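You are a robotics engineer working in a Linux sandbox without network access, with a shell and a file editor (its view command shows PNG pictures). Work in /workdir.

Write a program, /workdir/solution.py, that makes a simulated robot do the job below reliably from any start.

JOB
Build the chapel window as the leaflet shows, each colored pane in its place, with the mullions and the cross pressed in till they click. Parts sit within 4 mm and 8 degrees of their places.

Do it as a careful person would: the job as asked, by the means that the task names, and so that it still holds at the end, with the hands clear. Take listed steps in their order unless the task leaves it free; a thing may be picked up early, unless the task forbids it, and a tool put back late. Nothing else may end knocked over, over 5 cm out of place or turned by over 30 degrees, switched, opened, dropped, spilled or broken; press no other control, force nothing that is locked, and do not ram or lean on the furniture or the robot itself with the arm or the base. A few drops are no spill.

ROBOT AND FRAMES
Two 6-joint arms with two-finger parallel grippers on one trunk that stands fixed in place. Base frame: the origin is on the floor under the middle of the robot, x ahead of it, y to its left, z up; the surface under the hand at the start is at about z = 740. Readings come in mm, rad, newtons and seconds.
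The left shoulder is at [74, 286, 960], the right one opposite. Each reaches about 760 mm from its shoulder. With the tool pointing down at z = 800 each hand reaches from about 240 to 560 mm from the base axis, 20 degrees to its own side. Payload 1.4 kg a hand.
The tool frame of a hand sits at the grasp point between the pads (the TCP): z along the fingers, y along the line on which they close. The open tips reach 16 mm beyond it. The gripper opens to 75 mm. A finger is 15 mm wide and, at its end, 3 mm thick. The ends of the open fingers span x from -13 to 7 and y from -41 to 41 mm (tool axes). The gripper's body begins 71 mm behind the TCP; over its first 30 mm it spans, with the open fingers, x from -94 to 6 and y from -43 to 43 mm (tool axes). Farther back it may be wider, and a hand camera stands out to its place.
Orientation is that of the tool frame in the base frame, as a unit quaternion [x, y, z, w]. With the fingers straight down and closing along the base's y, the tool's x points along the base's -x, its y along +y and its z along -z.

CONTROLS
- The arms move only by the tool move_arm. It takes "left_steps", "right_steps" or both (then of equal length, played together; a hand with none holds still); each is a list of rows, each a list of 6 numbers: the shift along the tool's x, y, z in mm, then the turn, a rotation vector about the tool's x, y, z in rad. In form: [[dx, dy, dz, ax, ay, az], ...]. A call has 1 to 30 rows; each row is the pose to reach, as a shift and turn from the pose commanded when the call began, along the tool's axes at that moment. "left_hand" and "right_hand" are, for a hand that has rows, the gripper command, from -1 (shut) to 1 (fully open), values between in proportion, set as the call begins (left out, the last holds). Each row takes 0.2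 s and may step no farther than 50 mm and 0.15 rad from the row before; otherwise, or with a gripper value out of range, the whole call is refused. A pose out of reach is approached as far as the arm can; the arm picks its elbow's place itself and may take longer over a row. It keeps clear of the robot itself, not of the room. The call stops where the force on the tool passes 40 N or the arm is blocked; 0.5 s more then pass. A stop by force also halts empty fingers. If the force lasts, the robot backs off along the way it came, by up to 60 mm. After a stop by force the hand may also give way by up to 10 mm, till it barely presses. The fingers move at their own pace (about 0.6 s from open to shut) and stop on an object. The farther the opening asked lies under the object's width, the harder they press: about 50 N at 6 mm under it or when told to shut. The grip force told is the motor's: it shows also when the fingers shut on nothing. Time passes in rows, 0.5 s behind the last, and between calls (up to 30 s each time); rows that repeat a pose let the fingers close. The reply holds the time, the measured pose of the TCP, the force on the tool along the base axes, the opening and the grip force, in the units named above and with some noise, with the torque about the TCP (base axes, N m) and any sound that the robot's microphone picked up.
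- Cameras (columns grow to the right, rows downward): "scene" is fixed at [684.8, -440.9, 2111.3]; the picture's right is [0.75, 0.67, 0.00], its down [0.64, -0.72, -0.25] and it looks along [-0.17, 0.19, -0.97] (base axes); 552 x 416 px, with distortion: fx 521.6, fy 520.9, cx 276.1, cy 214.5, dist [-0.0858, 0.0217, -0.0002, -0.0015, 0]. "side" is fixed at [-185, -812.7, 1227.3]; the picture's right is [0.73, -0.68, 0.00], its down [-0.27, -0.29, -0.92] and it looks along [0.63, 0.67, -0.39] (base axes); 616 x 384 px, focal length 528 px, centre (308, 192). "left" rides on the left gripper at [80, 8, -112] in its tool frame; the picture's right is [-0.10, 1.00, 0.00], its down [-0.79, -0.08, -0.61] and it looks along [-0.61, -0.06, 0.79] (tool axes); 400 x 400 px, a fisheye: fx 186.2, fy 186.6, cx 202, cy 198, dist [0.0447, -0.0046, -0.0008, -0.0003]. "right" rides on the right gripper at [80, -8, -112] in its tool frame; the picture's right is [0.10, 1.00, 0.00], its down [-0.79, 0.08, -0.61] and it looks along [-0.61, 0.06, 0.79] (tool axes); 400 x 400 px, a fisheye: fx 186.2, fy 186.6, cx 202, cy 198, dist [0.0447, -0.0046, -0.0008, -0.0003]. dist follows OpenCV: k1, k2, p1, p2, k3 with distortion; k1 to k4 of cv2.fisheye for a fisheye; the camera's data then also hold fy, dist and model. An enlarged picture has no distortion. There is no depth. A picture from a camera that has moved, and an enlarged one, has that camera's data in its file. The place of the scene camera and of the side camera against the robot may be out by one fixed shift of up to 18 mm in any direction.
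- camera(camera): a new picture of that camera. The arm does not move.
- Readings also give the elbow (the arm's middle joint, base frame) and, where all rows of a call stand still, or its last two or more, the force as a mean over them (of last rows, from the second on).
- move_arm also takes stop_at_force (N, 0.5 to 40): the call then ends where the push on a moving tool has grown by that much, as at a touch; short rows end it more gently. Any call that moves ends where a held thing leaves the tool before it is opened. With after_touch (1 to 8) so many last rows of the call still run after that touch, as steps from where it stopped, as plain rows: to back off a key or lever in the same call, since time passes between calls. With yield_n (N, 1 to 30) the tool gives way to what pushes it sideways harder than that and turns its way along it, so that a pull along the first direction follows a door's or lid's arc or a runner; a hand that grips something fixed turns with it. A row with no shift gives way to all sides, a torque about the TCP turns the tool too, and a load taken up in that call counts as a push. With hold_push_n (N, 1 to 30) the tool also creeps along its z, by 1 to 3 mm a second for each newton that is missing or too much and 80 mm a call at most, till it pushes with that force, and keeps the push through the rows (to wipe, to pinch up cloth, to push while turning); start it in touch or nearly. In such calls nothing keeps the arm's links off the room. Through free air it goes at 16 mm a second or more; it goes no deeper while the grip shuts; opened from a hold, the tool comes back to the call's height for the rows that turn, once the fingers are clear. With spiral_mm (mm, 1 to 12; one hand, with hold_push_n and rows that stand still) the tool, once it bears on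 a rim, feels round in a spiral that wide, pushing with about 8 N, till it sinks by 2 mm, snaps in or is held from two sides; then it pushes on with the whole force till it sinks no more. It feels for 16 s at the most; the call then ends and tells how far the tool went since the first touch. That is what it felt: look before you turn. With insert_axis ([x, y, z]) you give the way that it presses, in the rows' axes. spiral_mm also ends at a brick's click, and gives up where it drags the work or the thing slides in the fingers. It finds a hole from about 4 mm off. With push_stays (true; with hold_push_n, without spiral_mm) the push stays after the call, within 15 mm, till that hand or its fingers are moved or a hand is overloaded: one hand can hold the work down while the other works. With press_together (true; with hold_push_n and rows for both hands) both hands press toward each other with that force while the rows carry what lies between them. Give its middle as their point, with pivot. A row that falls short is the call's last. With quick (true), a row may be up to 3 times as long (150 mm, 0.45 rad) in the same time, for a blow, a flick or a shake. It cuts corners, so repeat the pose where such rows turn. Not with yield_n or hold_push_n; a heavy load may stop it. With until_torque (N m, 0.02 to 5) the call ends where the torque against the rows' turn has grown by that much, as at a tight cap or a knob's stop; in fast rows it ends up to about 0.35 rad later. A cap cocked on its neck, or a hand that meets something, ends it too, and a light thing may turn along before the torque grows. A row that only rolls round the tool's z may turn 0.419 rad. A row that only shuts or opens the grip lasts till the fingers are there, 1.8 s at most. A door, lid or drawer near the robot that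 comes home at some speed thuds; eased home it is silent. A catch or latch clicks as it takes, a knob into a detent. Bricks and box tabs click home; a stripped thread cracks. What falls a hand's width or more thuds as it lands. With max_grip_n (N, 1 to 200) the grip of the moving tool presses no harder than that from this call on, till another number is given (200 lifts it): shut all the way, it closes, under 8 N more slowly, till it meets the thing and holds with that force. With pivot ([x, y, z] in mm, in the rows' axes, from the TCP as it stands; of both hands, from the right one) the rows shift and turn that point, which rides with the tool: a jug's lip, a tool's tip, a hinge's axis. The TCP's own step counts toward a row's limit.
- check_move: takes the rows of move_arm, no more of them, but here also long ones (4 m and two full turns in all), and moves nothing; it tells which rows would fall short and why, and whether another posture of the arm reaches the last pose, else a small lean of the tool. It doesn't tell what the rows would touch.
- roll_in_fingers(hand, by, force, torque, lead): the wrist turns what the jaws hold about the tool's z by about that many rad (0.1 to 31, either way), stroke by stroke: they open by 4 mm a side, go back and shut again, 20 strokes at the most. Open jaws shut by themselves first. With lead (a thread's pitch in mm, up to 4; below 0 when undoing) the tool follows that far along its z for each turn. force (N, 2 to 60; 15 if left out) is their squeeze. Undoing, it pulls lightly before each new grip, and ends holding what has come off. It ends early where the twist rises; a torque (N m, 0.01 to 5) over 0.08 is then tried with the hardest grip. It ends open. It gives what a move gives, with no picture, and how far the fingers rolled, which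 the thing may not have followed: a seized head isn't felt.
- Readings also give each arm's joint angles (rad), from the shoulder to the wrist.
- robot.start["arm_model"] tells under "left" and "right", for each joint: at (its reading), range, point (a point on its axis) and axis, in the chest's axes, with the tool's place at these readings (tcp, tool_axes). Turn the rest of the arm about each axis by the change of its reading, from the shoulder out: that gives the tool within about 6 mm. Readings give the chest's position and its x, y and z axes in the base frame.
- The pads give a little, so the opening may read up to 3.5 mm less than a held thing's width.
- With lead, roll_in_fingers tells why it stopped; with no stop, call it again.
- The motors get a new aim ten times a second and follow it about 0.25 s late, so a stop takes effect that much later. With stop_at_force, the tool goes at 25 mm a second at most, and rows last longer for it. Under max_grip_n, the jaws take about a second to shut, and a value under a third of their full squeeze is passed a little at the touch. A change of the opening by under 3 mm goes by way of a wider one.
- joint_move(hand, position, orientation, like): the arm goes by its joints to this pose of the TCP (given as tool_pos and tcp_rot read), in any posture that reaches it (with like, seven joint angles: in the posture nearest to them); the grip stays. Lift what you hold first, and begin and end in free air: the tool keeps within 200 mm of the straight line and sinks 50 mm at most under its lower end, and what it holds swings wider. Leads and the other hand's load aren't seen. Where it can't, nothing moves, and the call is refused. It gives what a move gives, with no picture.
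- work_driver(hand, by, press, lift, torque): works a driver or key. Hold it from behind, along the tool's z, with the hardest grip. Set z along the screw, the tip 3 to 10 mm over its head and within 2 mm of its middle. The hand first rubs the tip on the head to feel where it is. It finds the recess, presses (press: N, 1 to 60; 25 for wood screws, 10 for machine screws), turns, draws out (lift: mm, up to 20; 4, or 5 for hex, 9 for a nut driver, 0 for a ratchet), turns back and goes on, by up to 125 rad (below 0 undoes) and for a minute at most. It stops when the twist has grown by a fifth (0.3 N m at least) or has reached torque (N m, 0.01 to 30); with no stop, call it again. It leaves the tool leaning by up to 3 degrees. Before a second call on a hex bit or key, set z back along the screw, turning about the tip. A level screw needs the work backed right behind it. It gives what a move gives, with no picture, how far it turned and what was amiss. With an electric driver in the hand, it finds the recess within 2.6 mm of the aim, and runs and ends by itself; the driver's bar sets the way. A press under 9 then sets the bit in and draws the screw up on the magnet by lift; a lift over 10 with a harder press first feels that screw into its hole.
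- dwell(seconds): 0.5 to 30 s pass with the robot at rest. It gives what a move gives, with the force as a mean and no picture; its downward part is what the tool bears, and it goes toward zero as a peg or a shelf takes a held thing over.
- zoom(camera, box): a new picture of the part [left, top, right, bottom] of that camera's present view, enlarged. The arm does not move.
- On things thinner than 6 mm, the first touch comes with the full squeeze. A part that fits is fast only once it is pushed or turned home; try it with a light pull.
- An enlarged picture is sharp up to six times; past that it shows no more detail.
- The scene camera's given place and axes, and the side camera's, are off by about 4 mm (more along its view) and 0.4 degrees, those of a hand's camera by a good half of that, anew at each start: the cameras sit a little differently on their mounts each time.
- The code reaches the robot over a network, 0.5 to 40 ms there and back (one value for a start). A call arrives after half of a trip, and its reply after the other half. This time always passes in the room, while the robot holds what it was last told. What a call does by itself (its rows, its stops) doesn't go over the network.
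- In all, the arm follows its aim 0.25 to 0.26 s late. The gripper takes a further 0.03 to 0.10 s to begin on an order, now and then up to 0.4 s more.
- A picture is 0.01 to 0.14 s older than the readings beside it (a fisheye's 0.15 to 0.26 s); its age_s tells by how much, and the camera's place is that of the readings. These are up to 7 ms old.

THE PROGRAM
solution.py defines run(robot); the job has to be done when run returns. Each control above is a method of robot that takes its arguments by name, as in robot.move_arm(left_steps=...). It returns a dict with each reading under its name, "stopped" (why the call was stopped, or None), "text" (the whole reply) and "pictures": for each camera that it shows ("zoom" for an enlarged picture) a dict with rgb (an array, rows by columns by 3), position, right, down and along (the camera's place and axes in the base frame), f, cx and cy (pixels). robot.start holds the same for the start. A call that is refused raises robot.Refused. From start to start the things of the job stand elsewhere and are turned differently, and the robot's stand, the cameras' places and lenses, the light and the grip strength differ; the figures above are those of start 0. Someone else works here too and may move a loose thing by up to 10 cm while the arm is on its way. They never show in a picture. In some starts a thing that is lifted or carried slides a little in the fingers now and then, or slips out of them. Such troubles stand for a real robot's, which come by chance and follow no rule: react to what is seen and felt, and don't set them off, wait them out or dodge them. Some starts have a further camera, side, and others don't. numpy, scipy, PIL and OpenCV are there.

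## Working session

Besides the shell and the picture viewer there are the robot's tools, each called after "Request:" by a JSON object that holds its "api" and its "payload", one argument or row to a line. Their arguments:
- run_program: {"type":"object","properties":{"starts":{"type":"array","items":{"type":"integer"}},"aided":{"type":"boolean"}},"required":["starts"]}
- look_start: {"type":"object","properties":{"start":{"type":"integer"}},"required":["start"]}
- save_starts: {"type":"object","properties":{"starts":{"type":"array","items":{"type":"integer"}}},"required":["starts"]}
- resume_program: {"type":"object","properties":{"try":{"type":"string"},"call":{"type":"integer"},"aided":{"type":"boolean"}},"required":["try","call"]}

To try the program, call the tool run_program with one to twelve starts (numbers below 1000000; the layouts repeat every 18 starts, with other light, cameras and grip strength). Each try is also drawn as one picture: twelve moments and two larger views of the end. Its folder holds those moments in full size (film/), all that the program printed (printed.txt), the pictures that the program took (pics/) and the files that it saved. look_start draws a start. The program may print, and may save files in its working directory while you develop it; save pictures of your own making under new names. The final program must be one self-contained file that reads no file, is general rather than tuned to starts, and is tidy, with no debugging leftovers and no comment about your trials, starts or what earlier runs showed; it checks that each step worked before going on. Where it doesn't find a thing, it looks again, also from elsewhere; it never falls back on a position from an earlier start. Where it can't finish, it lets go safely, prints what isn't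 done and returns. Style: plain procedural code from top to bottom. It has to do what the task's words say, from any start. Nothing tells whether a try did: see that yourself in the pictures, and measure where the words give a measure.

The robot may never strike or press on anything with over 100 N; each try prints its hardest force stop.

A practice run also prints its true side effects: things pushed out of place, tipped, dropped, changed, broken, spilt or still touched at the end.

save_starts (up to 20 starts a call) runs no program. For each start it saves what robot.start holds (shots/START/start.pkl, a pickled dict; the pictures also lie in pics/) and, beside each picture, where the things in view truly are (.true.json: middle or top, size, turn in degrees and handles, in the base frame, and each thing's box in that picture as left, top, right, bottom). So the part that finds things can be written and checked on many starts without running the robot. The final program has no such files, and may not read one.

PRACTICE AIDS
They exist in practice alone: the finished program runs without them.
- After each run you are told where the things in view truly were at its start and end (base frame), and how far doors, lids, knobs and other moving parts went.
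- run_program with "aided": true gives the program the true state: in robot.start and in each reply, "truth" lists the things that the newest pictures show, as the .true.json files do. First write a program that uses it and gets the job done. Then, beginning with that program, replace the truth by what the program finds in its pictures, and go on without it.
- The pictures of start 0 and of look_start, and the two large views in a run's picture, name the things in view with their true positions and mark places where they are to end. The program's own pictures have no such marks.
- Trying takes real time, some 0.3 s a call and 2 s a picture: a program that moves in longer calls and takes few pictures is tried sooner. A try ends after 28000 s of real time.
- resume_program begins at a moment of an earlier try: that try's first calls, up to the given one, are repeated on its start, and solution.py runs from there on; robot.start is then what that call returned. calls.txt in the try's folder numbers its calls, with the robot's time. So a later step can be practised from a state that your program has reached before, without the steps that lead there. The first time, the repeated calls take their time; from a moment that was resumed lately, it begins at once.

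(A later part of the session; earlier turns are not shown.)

```bash
cd /workdir && cat src/p6_look.py; cat hooks.py
```

```text
# ---------------------------------------------------------------- keeping track of things and arms

def doubt(key, spread):
    """Grow the uncertainty of an arm's joint offsets or of a thing's pose."""
    if key not in belief.slots:
        belief.slots[key] = len(belief.cover) + np.arange(6)
        belief.cover = np.pad(belief.cover, (0, 6))
    rows = belief.slots[key]
    belief.cover[rows, rows] += np.square(spread)


def group(base):
    """A thing and all that stands on it."""
    return [name for name, thing in things.items() if thing["base"] == base]


def picture(arm):
    view = make_view(arm.hand, arm.robot.camera(camera=arm.hand)["pictures"][arm.hand])
    view["pose"] = arm.tool @ arm.mount
    return view


def close_up(arm, view, points):
    """An enlarged picture of the part of a hand's view that holds the points."""
    pixels = project(view, points)
    half = np.clip(np.ptp(pixels, axis=0).max() / 2 + 8, 34, 120)
    middle = np.clip((pixels.min(0) + pixels.max(0)) / 2, half + 20, 380 - half)
    box = np.r_[middle - half, middle + half].tolist()
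    zoom = make_view(arm.hand, arm.robot.zoom(camera=arm.hand, box=box)["pictures"]["zoom"])
    zoom["pose"] = view["pose"]
    return zoom


def sight(arm, base, views, turns=(0.0,), enough=0.5):
    """Fit a group to a hand's pictures, and share the correction between the things and the arms."""
    names, before, centre = group(base), things[base]["pose"], things[base]["pose"][:3, 3]
    doubt(arm.hand, [0.001] * 6)
    slopes = np.zeros((6, len(belief.cover)))
    slopes[:, belief.slots[base]] = np.eye(6)
    slopes[:, belief.slots[arm.hand]] = -jacobian(arm.hand, arm.joints, centre)
    expected = slopes @ belief.cover @ slopes.T + np.diag([0.5] * 3 + [0.001] * 3) ** 2
    fits = []
    for angle in turns:
        flip = before @ turn(Z, angle) @ inverse(before)
        move_things(names, flip)
        fits.append((*fit(names, views, centre, np.linalg.cholesky(expected)), flip))
        move_things(names, inverse(flip))
    move, found, left, flip = max(fits, key=lambda result: result[1])
    if found < enough:
        return False
    move_things(names, flip)
    seen_from = inverse(move @ things[base]["pose"]) @ arm.tool
    gain = belief.cover @ slopes.T @ inverse(expected)
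    change = gain @ step_between(shift(*centre), move @ shift(*centre))
    belief.cover += gain @ (left @ left.T - expected) @ gain.T
    for key, rows in belief.slots.items():
        if key in arms:
            arms[key].offset = arms[key].offset + change[rows]
        elif group(key):
            move_things(group(key), correction(change[rows], things[key]["pose"][:3, 3]))
    exact = joints_for(arm.hand, things[base]["pose"] @ seen_from) - arm.read
    arm.offset = exact if abs(exact - arm.offset).max() < 0.03 else arm.offset
    follow_arm(arm)
    for view in views:
        view["pose"] = arm.tool @ arm.mount
    return True


def refit(name, views, frame, spreads, enough=0.4):
    """Fit one part alone, free to shift and turn in a frame; each further spread has to fit better by its margin.

    A close-up, which comes last among the views, leads the search within a narrow spread.
    """
    axes, best, most = np.kron(np.eye(2), frame[:3, :3]), None, 0.0
    for margin, spread in spreads.items():
        if most + margin < 1:
            move, found, _ = fit([name], views[::-1] if max(spread) < 3 else views, frame[:3, 3], axes * spread)
            if found > max(enough, most + margin):
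                best = move
            most = max(most, found)
    if best is not None:
        move_things([name], best)
    return best is not None


def find_mount(arm, view):
    """Correct the camera's place on the hand by where it sees the fingers."""
    names = [arm.hand + " finger+", arm.hand + " finger-"]
    move, found, _ = fit(names, [view], arm.tool[:3, 3], np.eye(6)[:, :3] * 2.5)
    if found > 0.5:
        arm.mount = inverse(move @ arm.tool) @ arm.tool @ arm.mount


# ---------------------------------------------------------------- finding the things

def rider(shape_name, pose):
    return {"shape": shape_name, "pose": pose}


KIT = {
    "plinth": {},
    "pane rack": {f"pane {k}": rider("tinted pane", shift(*at, RACK_FLOOR)) for k, at in enumerate(PANE_SLOTS, 1)},
    "mullion rack": {f"mullion {k}": rider("mullion", shift(*at, RACK_FLOOR)) for k, at in enumerate(RACK_SOCKETS, 1)},
    "gable": {},
    "holder": {"cross": rider("cross", shift(z=HOLDER_FLOOR))},
    "light 1": {},
    "light 2": {},
}
RACKS = ("plinth", "pane rack", "mullion rack", "holder")
NOWHERE = shift(z=-500)
LOOK_ALIKE_TURNS = {"plinth": (0, np.pi), "holder": (0, np.pi / 2)}


def places_for(base, view, count):
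    """Where a picture may show a thing with what stands on it, leaving out places that are taken."""
    back = inverse(things[base]["pose"])
    members = [rider(things[name]["shape"], back @ things[name]["pose"]) for name in group(base)]
    yaws = [0.0] if kind_of(base) == "light" else np.arange(0, 180, 15 if base == "holder" else 5) * DEG
    places = [pose for _, pose in likely_places(view, members, yaws, count + 4)]
    return [pose for pose in places if gaps(apply(pose, [(0, 0, 12)]), 0, [base, *SIDE])[0] > 5][:count]


def set_down(base, pose):
    """Believe a group to stand at a pose, and forget what was known of its place."""
    move_things(group(base), pose @ inverse(things[base]["pose"]))
    doubt(base, [0] * 6)
    belief.cover[belief.slots[base]] = belief.cover[:, belief.slots[base]] = 0


def scene_view():
    """A picture from above, with the camera's place set right by the things that are known."""
    view = make_view("scene", arms["left"].robot.camera(camera="scene")["pictures"]["scene"])
    names = [name for base in RACKS if base not in belief.lost for name in group(base)]
    if names:
        move, found, _ = fit(names, [view], np.array([*TABLE_MIDDLE, TABLE]), np.diag([10, 10, 8, 0.005, 0.005, 0.01]))
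        view["pose"] = inverse(move) @ view["pose"] if found > 0.4 else view["pose"]
    return view


def look_over(point, distance=290, swing=0.0, slant=15 * DEG):
    """Take a picture of a point with the hand that gets there best."""
    views = [(*viewpoint(arm, point, distance, swing, slant), arm) for arm in arms.values() if not arm.held]
    joints, cost, arm = min(views, key=lambda view: view[1] + abs(point[1] - 300 * SIDE[view[2].hand]) / 300)
    if not np.isfinite(cost):
        raise Trouble("no hand gets a view of the place")
    travel(arm, joints)
    return arm, picture(arm)


def confirm(base):
    """Check from near by that a thing is about where it is believed to be."""
    doubt(base, [10, 10, 0, 0, 0, 0 if kind_of(base) == "light" else 0.06 + 0.15 * (base == "holder")])
    for swing in (0.0, 0.7):
        arm, view = look_over(things[base]["pose"][:3, 3] + [0, 0, 30], swing=swing)
        if sight(arm, base, [view], LOOK_ALIKE_TURNS.get(base, (0,))):
            return True
    return False


def search_views(near):
    """Pictures of the table: from above with the arms parked, and then from the hands."""
    for arm in arms.values():
        travel(arm, PARKED)
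    yield scene_view()
    points = [np.array([x, y, TABLE]) for x in (330, 560) for y in (-330, -110, 110, 330)]
    for point in sorted(points, key=lambda point: length(point - near)):
        yield look_over(point, 330)[1]


def search_rack(base):
    """Look for a thing that stands upright, but not where it was believed to."""
    tried, believed = [], things[base]["pose"]
    for view in search_views(believed[:3, 3]):
        for pose in places_for(base, view, 2):
            if sum(length(pose[:3, 3] - other) < 25 for other in tried) < 2:
                tried.append(pose[:3, 3])
                set_down(base, pose)
                if confirm(base):
                    return
                set_down(base, believed)
    raise Trouble(f"the {base} was not found", base)


def middle_of(name):
    points = SHAPES[things[name]["shape"]]["points"]
    return apply(things[name]["pose"], [(points.min(0) + points.max(0)) / 2])[0]


def outline_of(name):
    return apply(things[name]["pose"], SHAPES[things[name]["shape"]]["points"])


def best_pose(name, poses, views, spread):
    """Fit a part from several poses and keep the best; gives the share of its outline that was found."""
    fits = []
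    for pose in poses:
        things[name]["pose"] = pose
        move, found, _ = fit([name], views, middle_of(name), np.diag(spread))
        move_things([name], move)
        fits.append((found * (gaps(middle_of(name)[None] + [0, 0, 5], 0, [name, *SIDE])[0] > 0), move @ pose))
    found, things[name]["pose"] = max(fits, key=lambda result: result[0])
    return found


def bed_down(name):
    """Square up a part that lies about as it would at rest, and put it on what is just under it."""
    pose, middle = things[name]["pose"], middle_of(name)
    ups = (RESTS[kind_of(name)][:, None] @ SYMMETRIES[kind_of(name)])[..., 2, :3].reshape(-1, 3) @ pose[:3, :3].T
    tilt = np.cross(ups[ups[:, 2].argmax()], [0, 0, 1])
    level = length(tilt) < 0.08
    move_things([name], correction(np.r_[0, 0, 0, tilt * level], middle))
    gap = gaps(outline_of(name), 0, [name, *SIDE]).min()
    set_down(name, shift(z=-gap * (abs(gap) < 10)) @ things[name]["pose"])
    doubt(name, [3, 3, 0, 0, 0, 0.03] if level else [3, 3, 1, 0.03, 0.03, 0.03])


def sight_racks(arm, view, point):
    """Set a hand's place right by the racks round a point."""
    for base in RACKS:
        if length((things[base]["pose"][:3, 3] - point)[:2]) < 250 and base not in belief.lost:
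            sight(arm, base, [view])


def look_near(point, swing, slant):
    arm, view = look_over(point, 240, swing, slant)
    sight_racks(arm, view, point)
    return arm, view


def pin_down(name, arm, view, swing):
    """Tell from close-ups of its ends which way up a part lies, and check its pose from another side."""
    if kind_of(name) != "light":
        heights = SHAPES[things[name]["shape"]]["points"][:, 2]
        ends = [close_up(arm, view, outline_of(name)[heights == z]) for z in (heights.min(), heights.max())]
        half = shift(z=heights.max() / 2)
        turns = turn(X, np.array([0, 0, 180, 180]) * DEG) @ turn(Z, np.array([0, 90, 0, 90]) * DEG)
        poses = things[name]["pose"] @ half @ turns @ inverse(half)
        if best_pose(name, poses, ends, [1, 1, 3, 0.02, 0.02, 0.02]) < 0.55:
            return False
    bed_down(name)
    arm, view = look_over(middle_of(name), 240, swing + 0.7, 35 * DEG)
    return sight(arm, name, [view, close_up(arm, view, outline_of(name))], enough=0.55)


def still_there(name):
    """Look for a part about where it is believed to be: it may have shifted, or stick askew."""
    believed, middle = things[name]["pose"], middle_of(name)
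    arm, view = look_near(middle, 0.0, 30 * DEG)
    for wobble, enough in ((0.01, 0.88), (0.2, 0.65)):
        moves = chance.normal(size=(16, 6)) * [6, 6, 6, wobble, wobble, 0.2]
        poses = [correction(move, middle) @ believed for move in moves]
        if best_pose(name, poses, [view], [5, 5, 5, 0.4 * wobble, 0.4 * wobble, 0.08]) > enough:
            return pin_down(name, arm, view, 0.0)
    return False


def locate(name, point, swing):
    """Look near a point for a part that may lie in any way."""
    arm, view = look_near(point, swing, (15 + 20 * abs(swing)) * DEG)
    for pixels in stray_patches(view, SHAPES[things[name]["shape"]]["solids"][0]["paint"], point)[:2]:
        middle = pixels.mean(0)
        zoom = close_up(arm, view, at_height(view, middle + 1.5 * (pixels - middle), 0))
        for wobble, enough in ((0.0, 0.6), (0.3, 0.65)):
            things[name]["pose"] = NOWHERE
            poses = likely_poses(zoom, name, project(zoom, at_height(view, [middle], 0))[0], wobble)
            if best_pose(name, poses, [zoom], [2, 2, 6, 0.01 + wobble / 3, 0.01 + wobble / 3, 0.06]) > enough:
                return pin_down(name, arm, view, swing)
    return False


def search_part(name):
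    """Look for a part that has fallen or was moved: where it last was, and then wherever its paint shows."""
    things[name]["base"], last, tried = name, belief.worked_at, []
    if things[name]["pose"][2, 3] > 0:
        last = belief.worked_at = np.r_[middle_of(name)[:2], TABLE + 15]
        if still_there(name):
            return
    things[name]["pose"] = NOWHERE
    for view in search_views(last):
        patches = stray_patches(view, SHAPES[things[name]["shape"]]["solids"][0]["paint"], last)
        for point in [at_height(view, [pixels.mean(0)], 15)[0] for pixels in patches[:2]] + [last] * (not tried):
            visits = sum(length(point - other) < 40 for other in tried)
            tried.append(point)
            if visits < 3 and locate(name, point, (0.0, -0.7, 0.5)[visits]):
                return
            things[name]["pose"] = NOWHERE
    raise Trouble(f"{name} was not found", name)


def find_stands(view):
    """The leaflet's stand, and one that turns its back on the robot, rise behind the kit."""
    for name, facing in (("leaflet stand", -90), ("other stand", 90)):
        taken = [thing["pose"][:3, 3] for thing in things.values() if thing["shape"] == "stand"]
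        yaws, fits = (facing + np.arange(-24, 25, 4)) * DEG, []
        for _, pose in likely_places(view, [rider("stand", np.eye(4))], yaws, 4, (755, 50), (195, 650), 8.0):
            if all(length(pose[:3, 3] - other) > 300 for other in taken):
                things[name] = {"shape": "stand", "pose": pose, "base": name}
                move, found, _ = fit([name], [view], pose[:3, 3], np.eye(6)[:, [0, 1, 5]] * [25, 25, 0.06])
                fits.append((found, move @ pose))
        if fits:
            things[name]["pose"] = max(fits, key=lambda result: result[0])[1]


def name_panes():
    """Tell by its paint which pane stands in each slot of the rack."""
    paints, names = [paint for row in PANE_ROWS for paint in row], list(KIT["pane rack"])
    probes = [(x, 0, z) for x in range(-22, 23, 4) for z in (28, 33, 38)]
    match = np.zeros((len(paints), len(names)))
    for count, swing in enumerate((0.0, 0.7, -0.7)):
        arm, view = look_over(things["pane rack"]["pose"][:3, 3] + [0, 0, 30], swing=swing)
        if not sight(arm, "pane rack", [view]):
            raise Trouble("the pane rack is not where it was", "pane rack")
        pixels = np.array([project(view, apply(things[name]["pose"], probes)) for name in names])
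        match += np.array([sample(paint_map(view, paint), pixels).mean(1) for paint in paints])
        chosen = linear_sum_assignment(-match)
        if np.sort(match[chosen])[1] > 0.35 * (count + 1):
            break
    for k, slot in zip(*chosen):
        things[names[slot]]["shape"] = paints[k] + " pane"


def wake(robot):
    """Set up the models of the arms, and of their cameras."""
    for hand in SIDE:
        arms[hand] = make_arm(robot, hand)
        doubt(hand, [0.02, 0.02, 0.02, 0.04, 0.04, 0.04])
    things["shelf"] = {"shape": "shelf", "pose": np.eye(4), "base": "shelf"}
    note(robot.start)
    for arm in arms.values():
        view = make_view(arm.hand, robot.start["pictures"][arm.hand])
        learn_cast(view)
        find_mount(arm, view)


def survey():
    """Find the kit: roughly from above, with the arms parked, and then from near by."""
    for arm in arms.values():
        travel(arm, PARKED)
    view = scene_view()
    learn_cast(view)
    find_stands(view)
    for base, riders in KIT.items():
        things[base] = {"shape": base.rstrip(" 12"), "pose": np.eye(4), "base": base}
        things.update({name: dict(part, base=base) for name, part in riders.items()})
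        set_down(base, NOWHERE)
        for pose in places_for(base, view, 1):
            set_down(base, pose)
    for base in KIT:
        if things[base]["pose"][2, 3] < 0 or not confirm(base):
            set_down(base, NOWHERE)
            belief.lost.append(base)
# ---- development hooks
import pickle,time,sys,os
np.set_printoptions(precision=2,suppress=True,linewidth=220)
DEV=SimpleNamespace(pics=[],n=0,t0=time.time(),calls=0,last=None,truth={},log=open('dev.txt','w'),keep=True)
def say(*a):
    DEV.log.write('[%d %.0fs] '%(DEV.calls,time.time()-DEV.t0)+' '.join(str(x) for x in a)+'\n');DEV.log.flush()
def heading(pose): return np.arctan2(pose[1,0],pose[0,0])
def state(): return {k:dict(v) for k,v in things.items()}
def overlay(view,names,k=2):
    im=cv2.resize(view['rgb'].astype(np.uint8)[:,:,::-1],None,fx=k,fy=k,interpolation=cv2.INTER_CUBIC)
    e=visible_edges(view,names,900)
    if len(e['at']):
        u=project(view,e['at']);o,c=edge_offsets(view,e,u,2)
        for p,oo,cc,cr,sc in zip(u,o,c,e['crease'],e['scale']):
            good=cc>.3 and abs(oo)<.4+2*np.hypot(.3,.15*sc)
            cv2.circle(im,tuple(int(round(((x+.5)*k-.5)*8)) for x in p),7,((255,255,0) if good else (255,0,255)) if cr else ((0,255,0) if good else (0,0,255)),-1,cv2.LINE_AA,3)
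    return im
_fit=fit
def fit(names,views,centre,spread,search=True):
    st=state();r=_fit(names,views,centre,spread,search);DEV.n+=1
    tw=step_between(shift(*centre),r[0]@shift(*centre))
    say('  fit#%d'%DEV.n,names[0],len(views),'found %.2f'%r[1],'move',tw[:3].round(1),(tw[3:]/DEG).round(1))
    vs=[]
    for v in views:
        if 'id' not in v:
            v['id']=len(DEV.pics);DEV.pics.append(1);cv2.imwrite('view%03d.png'%v['id'],v['rgb'].astype(np.uint8)[:,:,::-1])
        vs.append({k:x for k,x in v.items() if k not in('rgb','maps')})
    with open('fits.pkl','ab') as f: pickle.dump(dict(n=DEV.n,names=names,views=vs,centre=centre,spread=spread,state=st,casts=dict(casts),result=r),f)
    return r
class Spy:
    def __init__(s,robot): s.r=robot;s.start=robot.start;s.Refused=robot.Refused
    def __getattr__(s,k):
        def f(**a):
            DEV.calls+=1;r=getattr(s.r,k)(**a)
            for t in r.get('truth') or []: DEV.truth.setdefault(t['name'],[]).append(t)
            if k=='camera': DEV.seen=r.get('truth')
            if r.get('heard') or r.get('stopped'): say('   !!',k,r.get('heard'),r.get('stopped'))
            for key in r:
                if 'out of reach' in key: say('   !!',key,r[key])
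            DEV.last=r;return r
        return f
def checkpoint():
    A={h:{a:b for a,b in vars(x).items() if a!='robot'} for h,x in arms.items()}
    pickle.dump((state(),vars(belief),A,dict(casts),DEV.calls,[p.part for p in STEPS]),open('ck%04d.pkl'%DEV.calls,'wb'))
def resume(robot,path):
    st,b,A,c,DEV.calls,parts=pickle.load(open(path,'rb'));things.update(st);vars(belief).update(b);casts.update(c)
    for h in A: arms[h]=SimpleNamespace(robot=robot,**A[h])
    for p,n in zip(STEPS,parts): p.part=n
_settle=settle;_drive=drive
def settle(arm,goal,tip,*a,**k):
    DEV.goal=(goal,tip);DEV.trail=[]
    try: return _settle(arm,goal,tip,*a,**k)
    finally: DEV.goal=None;say('    settle',a[:2],' '.join(DEV.trail))
def drive(arm,*a,**k):
    _drive(arm,*a,**k)
    if getattr(DEV,'goal',None):
        g,t=DEV.goal;d=apply(arm.tool,[t])[0]-apply(g,[t])[0]
        DEV.trail.append('(%.1f %.1f %.1f|%.1f)'%(*d,length(step_between(g,arm.tool)[3:])/DEG))
def tell(robot,cam='scene',keys=('mull','gable')):
    r=robot.camera(camera=cam)
    return ' | '.join('%s %s z%.0f-%.0f y%.0f t%d'%(t['name'][-12:],np.round(t['centre']).astype(int).tolist(),*t['foot_top_z'],t['yaw'],t['tilt']) for t in r.get('truth') or [] if any(k in t['name'] for k in keys))
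def wrap(name,before=None,after=None):
    f=globals()[name]
    def g(*a,**k):
        if before: before(*a,**k)
        r=f(*a,**k)
        if after: after(r,*a,**k)
        return r
    globals()[name]=g
def where(arm):
    if not arm.held or not getattr(DEV,'place',None): return ''
    d=inverse(place_pose(DEV.place,DEV.place.entry))@things[arm.held]['pose']
    return '%s tilt %.1f F%s'%(d[:3,3].round(1),np.arccos(min(1,abs(d[2,2])))/DEG,arm.force)
def snapshot(tag):
    for cam in ('scene','left','right'):
        p=DEV.robot.r.camera(camera=cam)['pictures'][cam];DEV.calls+=1;cv2.imwrite('tr_%s_%s.png'%(tag,cam),p['rgb'][:,:,::-1])
wrap('take_step',lambda *a,**k:checkpoint())
wrap('grab',lambda m:say('=====',m.name,things[m.name]['shape'],'->',m.place.on or m.place.pose[:2,3].round(),m.arm.hand,m.grip[1],'tilt %.0f'%(np.arccos(-m.grasp[2,2])/DEG),'cost %.2f'%m.cost),
     lambda r,m:say('closed',m.arm.opening,step_between(m.grasp,inverse(m.arm.grip))[:3]))
wrap('put',lambda arm,p:setattr(DEV,'place',p),lambda r,arm,p:(setattr(DEV,'place',None),say('PUT',p.part,'latched',belief.latched)))
wrap('leave',lambda arm,p:setattr(DEV,'place',p),lambda r,arm,p:(setattr(DEV,'place',None),say('PUT table latched',belief.latched)))
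wrap('dip',lambda arm,*a:say('over',where(arm)),lambda r,arm,*a:say('dip',a[2],where(arm)))
wrap('let_go',lambda arm,*a:say('let go',where(arm)))
wrap('press_home',None,lambda r,arm,c:say('pressed',where(arm),arm.force,belief.latched,'of',c))
wrap('is_seated',None,lambda r,arm,n:say('seated',n,r))
wrap('confirm',None,lambda r,b:say('confirm',b,r,things[b]['pose'][:3,3].round(),'%.0f'%(heading(things[b]['pose'])/DEG)))
_sight=sight
def sight(arm,base,views,*a,**k):
    o=arm.offset.copy();T=arm.tool;P=things[base]['pose'];r=_sight(arm,base,views,*a,**k)
    with open('sights.pkl','ab') as f: pickle.dump(dict(call=DEV.calls,hand=arm.hand,base=base,ok=r,n=len(views),held=arm.held,aim=arm.aim,read=arm.read,before=o,after=arm.offset,P0=P,P1=things[base]['pose'],sag=arm.sag,truth=getattr(DEV,'seen',None),fit=DEV.n,eye=views[0]['pose'],part=dict(things[arm.held]) if arm.held else None),f)
    if r and len(views)>1: say('   look',(inverse(things[base]['pose'])@arm.tool-inverse(P)@T)[:3,3].round(1),where(arm))
    return r
wrap('loosest_mullion',None,lambda r:say('loosest',r.part,[(p.part[-1],(top_of(p.part)-apply(place_pose(p),[(0,0,149)])[0]).round(1)) for p in MULLION_STEPS if p.part],tell(DEV.robot,keys=('mull',))))
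wrap('locate',None,lambda r,n,p,s:say('locate',n,p.round(),r,middle_of(n).round(),things[n]['pose'][2,:3]))
def _trouble(t):
    say('TROUBLE',t,'| missing',t.missing,[(a.held,a.opening) for a in arms.values()]);snapshot('%04d'%DEV.calls)
    say('   truth',tell(DEV.robot,keys=('pane','mull','gable','light','plinth','cross')))
wrap('recover',_trouble)
_run=run;_wake=wake;FROM=None
def wake(robot):
    if FROM: resume(robot,'/workdir/runs/%s/ck%04d.pkl'%FROM)
    else: _wake(robot)
def run(robot):
    import traceback
    DEV.robot=Spy(robot)
    try: _run(DEV.robot)
    except BaseException: say(traceback.format_exc())
    say('END latched',belief.latched,'filled',sum(bool(p.part) for p in STEPS),'t',DEV.last.get('t'))
    pickle.dump({'state':state(),'truth':{k:v[-6:] for k,v in DEV.truth.items()}},open('end.pkl','wb'))
```

```bash
cd /workdir && cp solution.py final_v1.py && cp -r src src_final1 && md5sum solution.py
```

```text
a0ec3ef62e65bfbc1d73a7a6ca96c598  solution.py
```

Request:
{"api": "run_program", "payload": {
  "starts": [200,201,202,203,204,205,206,207,208,209,210,211]
}}

```text
start 200: the program ran to its end; ended at 1281 s after 681 calls; force stops 0; side effects: none; picture: runs/040_start200/film.png
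truly, at the start (base frame, mm): window plinth middle [467.0, 19.0, 752.0], turned -95.0 degrees; flameless tea light middle [444.0, 393.0, 758.0], turned 16.0 degrees; flameless tea light middle [326.0, 401.0, 758.0], turned -99.0 degrees; green pane middle [465.0, -346.0, 766.0], turned -87.0 degrees; red pane middle [386.0, -201.0, 766.0], turned -87.0 degrees; green pane middle [530.0, -267.0, 766.0], turned -87.0 degrees; blue pane middle [395.0, -350.0, 766.0], turned -87.0 degrees; yellow pane middle [526.0, -192.0, 766.0], turned -87.0 degrees; blue pane middle [456.0, -196.0, 766.0], turned -87.0 degrees; purple pane middle [535.0, -342.0, 766.0], turned -87.0 degrees; white pane middle [460.0, -271.0, 766.0], turned -87.0 degrees; purple pane middle [390.0, -275.0, 766.0], turned -87.0 degrees; window gable middle [614.0, -1.0, 775.0], turned 80.0 degrees; grooved mullion middle [591.0, 352.0, 820.0], turned -82.0 degrees; grooved mullion middle [599.0, 297.0, 820.0], turned -82.0 degrees; grooved mullion middle [607.0, 241.0, 820.0], turned -82.0 degrees
truly, at the end (base frame, mm): window plinth middle [467.0, 19.0, 752.0], turned -95.0 degrees; flameless tea light middle [500.0, 65.0, 776.0], turned -79.0 degrees; flameless tea light middle [492.0, -34.0, 776.0], turned -175.0 degrees; green pane middle [445.0, 84.0, 784.0], turned -95.0 degrees; red pane middle [439.0, 22.0, 784.0], turned -95.0 degrees; green pane middle [433.0, -42.0, 784.0], turned -96.0 degrees; blue pane middle [433.0, -43.0, 824.0], turned -96.0 degrees; yellow pane middle [439.0, 21.0, 824.0], turned -95.0 degrees; blue pane middle [445.0, 85.0, 824.0], turned -95.0 degrees; purple pane middle [433.0, -42.0, 864.0], turned -95.0 degrees; white pane middle [439.0, 22.0, 864.0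], turned -95.0 degrees; purple pane middle [445.0, 85.0, 864.0], turned -94.0 degrees; window gable middle [439.0, 21.0, 921.0], turned 85.0 degrees; grooved mullion middle [448.0, 117.0, 823.0], turned -95.0 degrees; grooved mullion middle [442.0, 53.0, 823.0], turned -95.0 degrees; grooved mullion middle [436.0, -11.0, 823.0], turned -95.0 degrees

start 201: the program ran to its end; ended at 2249 s after 1101 calls; force stops 0; side effects: none; picture: runs/040_start201/film.png
truly, at the start (base frame, mm): window plinth middle [521.0, 147.0, 752.0], turned -91.0 degrees; flameless tea light middle [461.0, 605.0, 758.0], turned -124.0 degrees; flameless tea light middle [509.0, 505.0, 758.0], turned -60.0 degrees; green pane middle [503.0, -261.0, 766.0], turned -80.0 degrees; red pane middle [408.0, -125.0, 766.0], turned -80.0 degrees; green pane middle [559.0, -175.0, 766.0], turned -80.0 degrees; blue pane middle [435.0, -273.0, 766.0], turned -80.0 degrees; yellow pane middle [546.0, -101.0, 766.0], turned -80.0 degrees; blue pane middle [477.0, -113.0, 766.0], turned -80.0 degrees; purple pane middle [572.0, -249.0, 766.0], turned -80.0 degrees; white pane middle [490.0, -187.0, 766.0], turned -80.0 degrees; purple pane middle [421.0, -199.0, 766.0], turned -80.0 degrees; window gable middle [375.0, 142.0, 775.0], turned 76.0 degrees; grooved mullion middle [615.0, 512.0, 820.0], turned -93.0 degrees; grooved mullion middle [611.0, 456.0, 820.0], turned -93.0 degrees; grooved mullion middle [608.0, 400.0, 820.0], turned -93.0 degrees
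truly, at the end (base frame, mm): window plinth middle [514.0, 150.0, 752.0], turned -89.0 degrees; flameless tea light middle [543.0, 199.0, 776.0], turned 177.0 degrees; flameless tea light middle [545.0, 100.0, 776.0], turned -78.0 degrees; green pane middle [485.0, 214.0, 784.0], turned 91.0 degrees; red pane middle [486.0, 150.0, 784.0], turned -89.0 degrees; green pane middle [487.0, 85.0, 784.0], turned -89.0 degrees; blue pane middle [487.0, 84.0, 824.0], turned -89.0 degrees; yellow pane middle [486.0, 152.0, 824.0], turned 91.0 degrees; blue pane middle [485.0, 215.0, 824.0], turned -89.0 degrees; purple pane middle [485.0, 216.0, 864.0], turned -89.0 degrees; white pane middle [486.0, 153.0, 864.0], turned 91.0 degrees; purple pane middle [486.0, 84.0, 864.0], turned -88.0 degrees; window gable middle [375.0, 142.0, 775.0], turned 76.0 degrees; grooved mullion middle [487.0, 53.0, 823.0], turned -89.0 degrees; grooved mullion middle [486.0, 120.0, 823.0], turned -89.0 degrees; grooved mullion middle [485.0, 183.0, 823.0], turned -89.0 degrees
Given up: a catch is open
Not in place: gable, cross
Not all catches have clicked home.

start 202: the program ran to its end; ended at 1717 s after 864 calls; force stops 0; side effects: none; picture: runs/040_start202/film.png
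truly, at the start (base frame, mm): window plinth middle [478.0, -26.0, 752.0], turned -91.0 degrees; flameless tea light middle [441.0, 302.0, 758.0], turned 136.0 degrees; flameless tea light middle [455.0, 159.0, 758.0], turned 121.0 degrees; green pane middle [363.0, -372.0, 766.0], turned -97.0 degrees; red pane middle [312.0, -215.0, 766.0], turned -97.0 degrees; green pane middle [442.0, -306.0, 766.0], turned -97.0 degrees; blue pane middle [294.0, -364.0, 766.0], turned -97.0 degrees; yellow pane middle [451.0, -231.0, 766.0], turned -97.0 degrees; blue pane middle [381.0, -223.0, 766.0], turned -97.0 degrees; purple pane middle [433.0, -380.0, 766.0], turned -97.0 degrees; white pane middle [372.0, -298.0, 766.0], turned -97.0 degrees; purple pane middle [303.0, -289.0, 766.0], turned -97.0 degrees; window gable middle [266.0, -7.0, 775.0], turned 87.0 degrees; grooved mullion middle [538.0, 365.0, 820.0], turned -86.0 degrees; grooved mullion middle [542.0, 309.0, 820.0], turned -86.0 degrees; grooved mullion middle [546.0, 253.0, 820.0], turned -86.0 degrees
truly, at the end (base frame, mm): window plinth middle [476.0, -26.0, 752.0], turned -91.0 degrees; flameless tea light middle [508.0, 22.0, 776.0], turned 106.0 degrees; flameless tea light middle [505.0, -77.0, 776.0], turned 40.0 degrees; green pane middle [450.0, 39.0, 784.0], turned -91.0 degrees; red pane middle [449.0, -26.0, 784.0], turned -91.0 degrees; green pane middle [447.0, -90.0, 784.0], turned -92.0 degrees; blue pane middle [447.0, -90.0, 824.0], turned 89.0 degrees; yellow pane middle [449.0, -25.0, 824.0], turned -91.0 degrees; blue pane middle [449.0, 39.0, 824.0], turned -91.0 degrees; purple pane middle [450.0, 39.0, 864.0], turned -91.0 degrees; white pane middle [449.0, -26.0,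 864.0], turned -91.0 degrees; purple pane middle [447.0, -90.0, 864.0], turned -91.0 degrees; window gable middle [449.0, -25.0, 921.0], turned 89.0 degrees; grooved mullion middle [446.0, -122.0, 823.0], turned -91.0 degrees; grooved mullion middle [449.0, 6.0, 823.0], turned -91.0 degrees; grooved mullion middle [451.0, 70.0, 823.0], turned -91.0 degrees

start 203: the program ran to its end; ended at 1509 s after 771 calls; force stops 0; side effects: none; picture: runs/040_start203/film.png
truly, at the start (base frame, mm): window plinth middle [445.0, 31.0, 752.0], turned 135.0 degrees; flameless tea light middle [397.0, 207.0, 758.0], turned 154.0 degrees; flameless tea light middle [272.0, 246.0, 758.0], turned -106.0 degrees; green pane middle [490.0, -343.0, 766.0], turned -89.0 degrees; red pane middle [418.0, -194.0, 766.0], turned -89.0 degrees; green pane middle [559.0, -267.0, 766.0], turned -89.0 degrees; blue pane middle [420.0, -344.0, 766.0], turned -89.0 degrees; yellow pane middle [558.0, -192.0, 766.0], turned -89.0 degrees; blue pane middle [488.0, -193.0, 766.0], turned -89.0 degrees; purple pane middle [560.0, -342.0, 766.0], turned -89.0 degrees; white pane middle [489.0, -268.0, 766.0], turned -89.0 degrees; purple pane middle [419.0, -269.0, 766.0], turned -89.0 degrees; window gable middle [252.0, -160.0, 775.0], turned -94.0 degrees; grooved mullion middle [474.0, 427.0, 820.0], turned -72.0 degrees; grooved mullion middle [492.0, 374.0, 820.0], turned -72.0 degrees; grooved mullion middle [509.0, 321.0, 820.0], turned -72.0 degrees
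truly, at the end (base frame, mm): window plinth middle [446.0, 31.0, 752.0], turned 135.0 degrees; flameless tea light middle [460.0, -27.0, 776.0], turned 68.0 degrees; flameless tea light middle [388.0, 45.0, 776.0], turned 27.0 degrees; green pane middle [510.0, 6.0, 784.0], turned -45.0 degrees; red pane middle [466.0, 50.0, 784.0], turned -45.0 degrees; green pane middle [420.0, 96.0, 784.0], turned -45.0 degrees; blue pane middle [421.0, 95.0, 824.0], turned -45.0 degrees; yellow pane middle [465.0, 51.0, 824.0], turned -45.0 degrees; blue pane middle [511.0, 5.0, 824.0], turned -45.0 degrees; purple pane middle [511.0, 5.0, 864.0], turned -45.0 degrees; white pane middle [465.0, 51.0, 864.0], turned -45.0 degrees; purple pane middle [420.0, 96.0, 864.0], turned -45.0 degrees; window gable middle [466.0, 51.0, 921.0], turned -45.0 degrees; grooved mullion middle [398.0, 119.0, 823.0], turned -45.0 degrees; grooved mullion middle [533.0, -17.0, 823.0], turned -45.0 degrees; grooved mullion middle [488.0, 28.0, 823.0], turned -45.0 degrees

start 204: the program ran to its end; ended at 1831 s after 889 calls; force stops 0; side effects: none; picture: runs/040_start204/film.png
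truly, at the start (base frame, mm): window plinth middle [548.0, 161.0, 752.0], turned -91.0 degrees; flameless tea light middle [388.0, 329.0, 758.0], turned 70.0 degrees; flameless tea light middle [678.0, 419.0, 758.0], turned 106.0 degrees; green pane middle [522.0, -287.0, 766.0], turned -88.0 degrees; red pane middle [447.0, -139.0, 766.0], turned -88.0 degrees; green pane middle [590.0, -210.0, 766.0], turned -88.0 degrees; blue pane middle [452.0, -289.0, 766.0], turned -88.0 degrees; yellow pane middle [587.0, -135.0, 766.0], turned -88.0 degrees; blue pane middle [517.0, -137.0, 766.0], turned -88.0 degrees; purple pane middle [592.0, -285.0, 766.0], turned -88.0 degrees; white pane middle [520.0, -212.0, 766.0], turned -88.0 degrees; purple pane middle [450.0, -214.0, 766.0], turned -88.0 degrees; window gable middle [413.0, 153.0, 775.0], turned -107.0 degrees; grooved mullion middle [603.0, 502.0, 820.0], turned -97.0 degrees; grooved mullion middle [596.0, 446.0, 820.0], turned -97.0 degrees; grooved mullion middle [588.0, 391.0, 820.0], turned -97.0 degrees
truly, at the end (base frame, mm): window plinth middle [548.0, 162.0, 752.0], turned -92.0 degrees; flameless tea light middle [580.0, 211.0, 776.0], turned 39.0 degrees; flameless tea light middle [577.0, 110.0, 776.0], turned 34.0 degrees; green pane middle [521.0, 226.0, 784.0], turned -92.0 degrees; red pane middle [520.0, 162.0, 784.0], turned -91.0 degrees; green pane middle [518.0, 98.0, 784.0], turned -92.0 degrees; blue pane middle [518.0, 98.0, 824.0], turned -92.0 degrees; yellow pane middle [520.0, 162.0, 824.0], turned 88.0 degrees; blue pane middle [522.0, 227.0, 824.0], turned -92.0 degrees; purple pane middle [518.0, 99.0, 864.0], turned 88.0 degrees; white pane middle [520.0, 163.0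, 864.0], turned -91.0 degrees; purple pane middle [522.0, 226.0, 864.0], turned -92.0 degrees; window gable middle [520.0, 162.0, 921.0], turned -92.0 degrees; grooved mullion middle [521.0, 194.0, 823.0], turned -91.0 degrees; grooved mullion middle [518.0, 66.0, 823.0], turned -91.0 degrees; grooved mullion middle [519.0, 130.0, 823.0], turned -91.0 degrees

start 205: the program ran to its end; ended at 1566 s after 758 calls; force stops 0; side effects: none; picture: runs/040_start205/film.png
truly, at the start (base frame, mm): window plinth middle [388.0, -7.0, 752.0], turned -95.0 degrees; flameless tea light middle [281.0, 317.0, 758.0], turned 64.0 degrees; flameless tea light middle [548.0, 62.0, 758.0], turned 148.0 degrees; green pane middle [363.0, -426.0, 766.0], turned -111.0 degrees; red pane middle [352.0, -261.0, 766.0], turned -111.0 degrees; green pane middle [455.0, -382.0, 766.0], turned -111.0 degrees; blue pane middle [297.0, -401.0, 766.0], turned -111.0 degrees; yellow pane middle [483.0, -312.0, 766.0], turned -111.0 degrees; blue pane middle [417.0, -287.0, 766.0], turned -111.0 degrees; purple pane middle [428.0, -452.0, 766.0], turned -111.0 degrees; white pane middle [390.0, -357.0, 766.0], turned -111.0 degrees; purple pane middle [325.0, -331.0, 766.0], turned -111.0 degrees; window gable middle [220.0, 3.0, 775.0], turned 103.0 degrees; grooved mullion middle [460.0, 394.0, 820.0], turned -91.0 degrees; grooved mullion middle [460.0, 338.0, 820.0], turned -91.0 degrees; grooved mullion middle [459.0, 282.0, 820.0], turned -91.0 degrees
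truly, at the end (base frame, mm): window plinth middle [386.0, -10.0, 752.0], turned -95.0 degrees; flameless tea light middle [410.0, -62.0, 776.0], turned -165.0 degrees; flameless tea light middle [420.0, 38.0, 776.0], turned 122.0 degrees; green pane middle [363.0, 57.0, 784.0], turned -95.0 degrees; red pane middle [358.0, -7.0, 784.0], turned -95.0 degrees; green pane middle [352.0, -70.0, 784.0], turned -95.0 degrees; blue pane middle [352.0, -71.0, 824.0], turned 85.0 degrees; yellow pane middle [358.0, -7.0, 824.0], turned -95.0 degrees; blue pane middle [363.0, 56.0, 824.0], turned -95.0 degrees; purple pane middle [364.0, 57.0, 864.0], turned -95.0 degrees; white pane middle [357.0, -8.0, 864.0], turned -95.0 degrees; purple pane middle [352.0, -70.0, 864.0], turned -95.0 degrees; window gable middle [358.0, -6.0, 921.0], turned 85.0 degrees; grooved mullion middle [349.0, -103.0, 823.0], turned -95.0 degrees; grooved mullion middle [355.0, -39.0, 823.0], turned -95.0 degrees; grooved mullion middle [360.0, 25.0, 823.0], turned -95.0 degrees

start 206: the program ran to its end; ended at 1588 s after 769 calls; force stops 0; side effects: none; picture: runs/040_start206/film.png
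truly, at the start (base frame, mm): window plinth middle [437.0, 101.0, 752.0], turned 75.0 degrees; flameless tea light middle [285.0, -19.0, 758.0], turned 43.0 degrees; flameless tea light middle [283.0, 498.0, 758.0], turned -131.0 degrees; green pane middle [440.0, -277.0, 766.0], turned -86.0 degrees; red pane middle [361.0, -132.0, 766.0], turned -86.0 degrees; green pane middle [505.0, -198.0, 766.0], turned -86.0 degrees; blue pane middle [371.0, -282.0, 766.0], turned -86.0 degrees; yellow pane middle [500.0, -123.0, 766.0], turned -86.0 degrees; blue pane middle [431.0, -127.0, 766.0], turned -86.0 degrees; purple pane middle [510.0, -273.0, 766.0], turned -86.0 degrees; white pane middle [436.0, -202.0, 766.0], turned -86.0 degrees; purple pane middle [366.0, -207.0, 766.0], turned -86.0 degrees; window gable middle [261.0, 151.0, 775.0], turned 90.0 degrees; grooved mullion middle [465.0, 483.0, 820.0], turned -91.0 degrees; grooved mullion middle [464.0, 427.0, 820.0], turned -91.0 degrees; grooved mullion middle [462.0, 371.0, 820.0], turned -91.0 degrees
truly, at the end (base frame, mm): window plinth middle [436.0, 100.0, 752.0], turned 75.0 degrees; flameless tea light middle [394.0, 58.0, 776.0], turned 119.0 degrees; flameless tea light middle [419.0, 156.0, 776.0], turned 146.0 degrees; green pane middle [447.0, 30.0, 784.0], turned -105.0 degrees; red pane middle [463.0, 92.0, 784.0], turned -105.0 degrees; green pane middle [479.0, 154.0, 784.0], turned 75.0 degrees; blue pane middle [479.0, 154.0, 824.0], turned 76.0 degrees; yellow pane middle [463.0, 92.0, 824.0], turned 75.0 degrees; blue pane middle [447.0, 31.0, 824.0], turned -104.0 degrees; purple pane middle [480.0, 155.0, 864.0], turned -105.0 degrees; white pane middle [464.0, 93.0,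 864.0], turned -104.0 degrees; purple pane middle [447.0, 30.0, 864.0], turned -105.0 degrees; window gable middle [464.0, 93.0, 921.0], turned 76.0 degrees; grooved mullion middle [488.0, 186.0, 823.0], turned -105.0 degrees; grooved mullion middle [471.0, 124.0, 823.0], turned -104.0 degrees; grooved mullion middle [455.0, 62.0, 823.0], turned -105.0 degrees

start 207: the program ran to its end; ended at 1901 s after 917 calls; force stops 0; side effects: none; picture: runs/040_start207/film.png
truly, at the start (base frame, mm): window plinth middle [463.0, 4.0, 752.0], turned 96.0 degrees; flameless tea light middle [341.0, 385.0, 758.0], turned -79.0 degrees; flameless tea light middle [538.0, 305.0, 758.0], turned 66.0 degrees; green pane middle [289.0, -372.0, 766.0], turned -92.0 degrees; red pane middle [226.0, -219.0, 766.0], turned -92.0 degrees; green pane middle [362.0, -300.0, 766.0], turned -92.0 degrees; blue pane middle [219.0, -369.0, 766.0], turned -92.0 degrees; yellow pane middle [365.0, -225.0, 766.0], turned -92.0 degrees; blue pane middle [295.0, -222.0, 766.0], turned -92.0 degrees; purple pane middle [359.0, -375.0, 766.0], turned -92.0 degrees; white pane middle [292.0, -297.0, 766.0], turned -92.0 degrees; purple pane middle [222.0, -294.0, 766.0], turned -92.0 degrees; window gable middle [274.0, -36.0, 775.0], turned -91.0 degrees; grooved mullion middle [451.0, 372.0, 820.0], turned -87.0 degrees; grooved mullion middle [454.0, 316.0, 820.0], turned -87.0 degrees; grooved mullion middle [456.0, 260.0, 820.0], turned -87.0 degrees
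truly, at the end (base frame, mm): window plinth middle [463.0, 4.0, 752.0], turned 96.0 degrees; flameless tea light middle [439.0, -48.0, 776.0], turned 177.0 degrees; flameless tea light middle [429.0, 51.0, 776.0], turned 172.0 degrees; green pane middle [484.0, 71.0, 784.0], turned -84.0 degrees; red pane middle [491.0, 8.0, 784.0], turned 95.0 degrees; green pane middle [497.0, -56.0, 784.0], turned -83.0 degrees; blue pane middle [485.0, 71.0, 824.0], turned -84.0 degrees; yellow pane middle [491.0, 7.0, 824.0], turned -84.0 degrees; blue pane middle [497.0, -56.0, 824.0], turned 96.0 degrees; purple pane middle [497.0, -57.0, 864.0], turned -84.0 degrees; white pane middle [491.0, 6.0, 864.0], turned -84.0 degrees; purple pane middle [484.0, 71.0, 864.0], turned -84.0 degrees; window gable middle [491.0, 7.0, 921.0], turned -84.0 degrees; grooved mullion middle [481.0, 102.0, 823.0], turned -84.0 degrees; grooved mullion middle [488.0, 39.0, 823.0], turned -84.0 degrees; grooved mullion middle [494.0, -25.0, 823.0], turned -84.0 degrees

start 208: the program ran to its end; ended at 1801 s after 888 calls; force stops 0; side effects: none; picture: runs/040_start208/film.png
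truly, at the start (base frame, mm): window plinth middle [501.0, 122.0, 752.0], turned -24.0 degrees; flameless tea light middle [658.0, 465.0, 758.0], turned 74.0 degrees; flameless tea light middle [391.0, 382.0, 758.0], turned -161.0 degrees; green pane middle [517.0, -257.0, 766.0], turned -86.0 degrees; red pane middle [436.0, -113.0, 766.0], turned -86.0 degrees; green pane middle [581.0, -177.0, 766.0], turned -86.0 degrees; blue pane middle [447.0, -262.0, 766.0], turned -86.0 degrees; yellow pane middle [576.0, -102.0, 766.0], turned -86.0 degrees; blue pane middle [506.0, -108.0, 766.0], turned -86.0 degrees; purple pane middle [587.0, -252.0, 766.0], turned -86.0 degrees; white pane middle [511.0, -182.0, 766.0], turned -86.0 degrees; purple pane middle [442.0, -188.0, 766.0], turned -86.0 degrees; window gable middle [308.0, 21.0, 775.0], turned -78.0 degrees; grooved mullion middle [531.0, 468.0, 820.0], turned -84.0 degrees; grooved mullion middle [537.0, 412.0, 820.0], turned -84.0 degrees; grooved mullion middle [542.0, 356.0, 820.0], turned -84.0 degrees
truly, at the end (base frame, mm): window plinth middle [499.0, 121.0, 752.0], turned -25.0 degrees; flameless tea light middle [557.0, 128.0, 776.0], turned 131.0 degrees; flameless tea light middle [465.0, 169.0, 776.0], turned 176.0 degrees; green pane middle [430.0, 123.0, 784.0], turned -25.0 degrees; red pane middle [487.0, 96.0, 784.0], turned -24.0 degrees; green pane middle [545.0, 69.0, 784.0], turned -25.0 degrees; blue pane middle [545.0, 69.0, 824.0], turned -25.0 degrees; yellow pane middle [487.0, 96.0, 824.0], turned -24.0 degrees; blue pane middle [430.0, 122.0, 824.0], turned -25.0 degrees; purple pane middle [545.0, 69.0, 864.0], turned -24.0 degrees; white pane middle [488.0, 95.0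, 864.0], turned -24.0 degrees; purple pane middle [430.0, 122.0, 864.0], turned -25.0 degrees; window gable middle [488.0, 95.0, 921.0], turned -25.0 degrees; grooved mullion middle [400.0, 136.0, 823.0], turned -25.0 degrees; grooved mullion middle [575.0, 56.0, 823.0], turned 156.0 degrees; grooved mullion middle [458.0, 109.0, 823.0], turned 155.0 degrees

start 209: the program ran to its end; ended at 1378 s after 699 calls; force stops 0; side effects: none; picture: runs/040_start209/film.png
truly, at the start (base frame, mm): window plinth middle [403.0, -83.0, 752.0], turned 95.0 degrees; flameless tea light middle [333.0, 219.0, 758.0], turned -120.0 degrees; flameless tea light middle [504.0, 356.0, 758.0], turned -174.0 degrees; green pane middle [463.0, -478.0, 766.0], turned -66.0 degrees; red pane middle [337.0, -371.0, 766.0], turned -66.0 degrees; green pane middle [496.0, -381.0, 766.0], turned -66.0 degrees; blue pane middle [399.0, -507.0, 766.0], turned -66.0 degrees; yellow pane middle [465.0, -313.0, 766.0], turned -66.0 degrees; blue pane middle [401.0, -342.0, 766.0], turned -66.0 degrees; purple pane middle [527.0, -449.0, 766.0], turned -66.0 degrees; white pane middle [432.0, -410.0, 766.0], turned -66.0 degrees; purple pane middle [368.0, -439.0, 766.0], turned -66.0 degrees; window gable middle [272.0, -69.0, 775.0], turned 101.0 degrees; grooved mullion middle [531.0, 201.0, 820.0], turned -69.0 degrees; grooved mullion middle [551.0, 149.0, 820.0], turned -69.0 degrees; grooved mullion middle [571.0, 97.0, 820.0], turned -69.0 degrees
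truly, at the end (base frame, mm): window plinth middle [403.0, -82.0, 752.0], turned 94.0 degrees; flameless tea light middle [370.0, -34.0, 776.0], turned -25.0 degrees; flameless tea light middle [377.0, -134.0, 776.0], turned 123.0 degrees; green pane middle [426.0, -17.0, 784.0], turned -86.0 degrees; red pane middle [431.0, -80.0, 784.0], turned -85.0 degrees; green pane middle [436.0, -144.0, 784.0], turned -86.0 degrees; blue pane middle [426.0, -17.0, 824.0], turned -85.0 degrees; yellow pane middle [431.0, -81.0, 824.0], turned -85.0 degrees; blue pane middle [436.0, -144.0, 824.0], turned -86.0 degrees; purple pane middle [426.0, -16.0, 864.0], turned -86.0 degrees; white pane middle [431.0, -79.0, 864.0], turned -85.0 degrees; purple pane middle [436.0, -143.0, 864.0], turned -86.0 degrees; window gable middle [432.0, -81.0, 921.0], turned 94.0 degrees; grooved mullion middle [429.0, -48.0, 823.0], turned -86.0 degrees; grooved mullion middle [434.0, -112.0, 823.0], turned -86.0 degrees; grooved mullion middle [424.0, 16.0, 823.0], turned -86.0 degrees

start 210: the program ran to its end; ended at 1457 s after 703 calls; force stops 0; side effects: none; picture: runs/040_start210/film.png
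truly, at the start (base frame, mm): window plinth middle [497.0, 96.0, 752.0], turned -93.0 degrees; flameless tea light middle [452.0, 547.0, 758.0], turned -36.0 degrees; flameless tea light middle [269.0, 125.0, 758.0], turned -177.0 degrees; green pane middle [448.0, -325.0, 766.0], turned -77.0 degrees; red pane middle [346.0, -194.0, 766.0], turned -77.0 degrees; green pane middle [499.0, -236.0, 766.0], turned -77.0 degrees; blue pane middle [380.0, -340.0, 766.0], turned -77.0 degrees; yellow pane middle [483.0, -163.0, 766.0], turned -77.0 degrees; blue pane middle [414.0, -179.0, 766.0], turned -77.0 degrees; purple pane middle [516.0, -309.0, 766.0], turned -77.0 degrees; white pane middle [431.0, -252.0, 766.0], turned -77.0 degrees; purple pane middle [363.0, -267.0, 766.0], turned -77.0 degrees; window gable middle [386.0, 25.0, 775.0], turned -95.0 degrees; grooved mullion middle [563.0, 452.0, 820.0], turned -89.0 degrees; grooved mullion middle [563.0, 396.0, 820.0], turned -89.0 degrees; grooved mullion middle [564.0, 340.0, 820.0], turned -89.0 degrees
truly, at the end (base frame, mm): window plinth middle [497.0, 96.0, 752.0], turned -93.0 degrees; flameless tea light middle [524.0, 44.0, 776.0], turned -57.0 degrees; flameless tea light middle [529.0, 145.0, 776.0], turned -119.0 degrees; green pane middle [465.0, 34.0, 784.0], turned -93.0 degrees; red pane middle [469.0, 98.0, 784.0], turned -93.0 degrees; green pane middle [473.0, 161.0, 784.0], turned 86.0 degrees; blue pane middle [466.0, 33.0, 824.0], turned -94.0 degrees; yellow pane middle [469.0, 97.0, 824.0], turned 87.0 degrees; blue pane middle [473.0, 162.0, 824.0], turned 87.0 degrees; purple pane middle [473.0, 161.0, 864.0], turned -93.0 degrees; white pane middle [469.0, 98.0, 864.0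], turned -93.0 degrees; purple pane middle [466.0, 34.0, 864.0], turned -93.0 degrees; window gable middle [470.0, 98.0, 921.0], turned -93.0 degrees; grooved mullion middle [464.0, 2.0, 823.0], turned -94.0 degrees; grooved mullion middle [467.0, 66.0, 823.0], turned -93.0 degrees; grooved mullion middle [471.0, 130.0, 823.0], turned -94.0 degrees

start 211: the program ran to its end; ended at 1422 s after 741 calls; force stops 0; side effects: none; picture: runs/040_start211/film.png
truly, at the start (base frame, mm): window plinth middle [445.0, -85.0, 752.0], turned -97.0 degrees; flameless tea light middle [306.0, 355.0, 758.0], turned 176.0 degrees; flameless tea light middle [534.0, 132.0, 758.0], turned 175.0 degrees; green pane middle [334.0, -485.0, 766.0], turned -115.0 degrees; red pane middle [335.0, -319.0, 766.0], turned -115.0 degrees; green pane middle [430.0, -447.0, 766.0], turned -115.0 degrees; blue pane middle [271.0, -455.0, 766.0], turned -115.0 degrees; yellow pane middle [461.0, -379.0, 766.0], turned -115.0 degrees; blue pane middle [398.0, -349.0, 766.0], turned -115.0 degrees; purple pane middle [398.0, -514.0, 766.0], turned -115.0 degrees; white pane middle [366.0, -417.0, 766.0], turned -115.0 degrees; purple pane middle [303.0, -387.0, 766.0], turned -115.0 degrees; window gable middle [263.0, -104.0, 775.0], turned 51.0 degrees; grooved mullion middle [423.0, 277.0, 820.0], turned -79.0 degrees; grooved mullion middle [433.0, 222.0, 820.0], turned -79.0 degrees; grooved mullion middle [444.0, 167.0, 820.0], turned -79.0 degrees
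truly, at the end (base frame, mm): window plinth middle [444.0, -85.0, 752.0], turned -97.0 degrees; flameless tea light middle [480.0, -40.0, 776.0], turned 81.0 degrees; flameless tea light middle [468.0, -138.0, 776.0], turned -140.0 degrees; green pane middle [425.0, -19.0, 784.0], turned -97.0 degrees; red pane middle [417.0, -82.0, 784.0], turned -96.0 degrees; green pane middle [409.0, -146.0, 784.0], turned -97.0 degrees; blue pane middle [409.0, -145.0, 824.0], turned 83.0 degrees; yellow pane middle [417.0, -82.0, 824.0], turned -97.0 degrees; blue pane middle [425.0, -18.0, 824.0], turned -97.0 degrees; purple pane middle [424.0, -18.0, 864.0], turned -97.0 degrees; white pane middle [417.0, -81.0, 864.0], turned -97.0 degrees; purple pane middle [409.0, -146.0, 864.0], turned -97.0 degrees; window gable middle [417.0, -82.0, 921.0], turned -97.0 degrees; grooved mullion middle [405.0, -177.0, 823.0], turned -97.0 degrees; grooved mullion middle [413.0, -114.0, 823.0], turned -97.0 degrees; grooved mullion middle [420.0, -50.0, 823.0], turned -97.0 degrees
```

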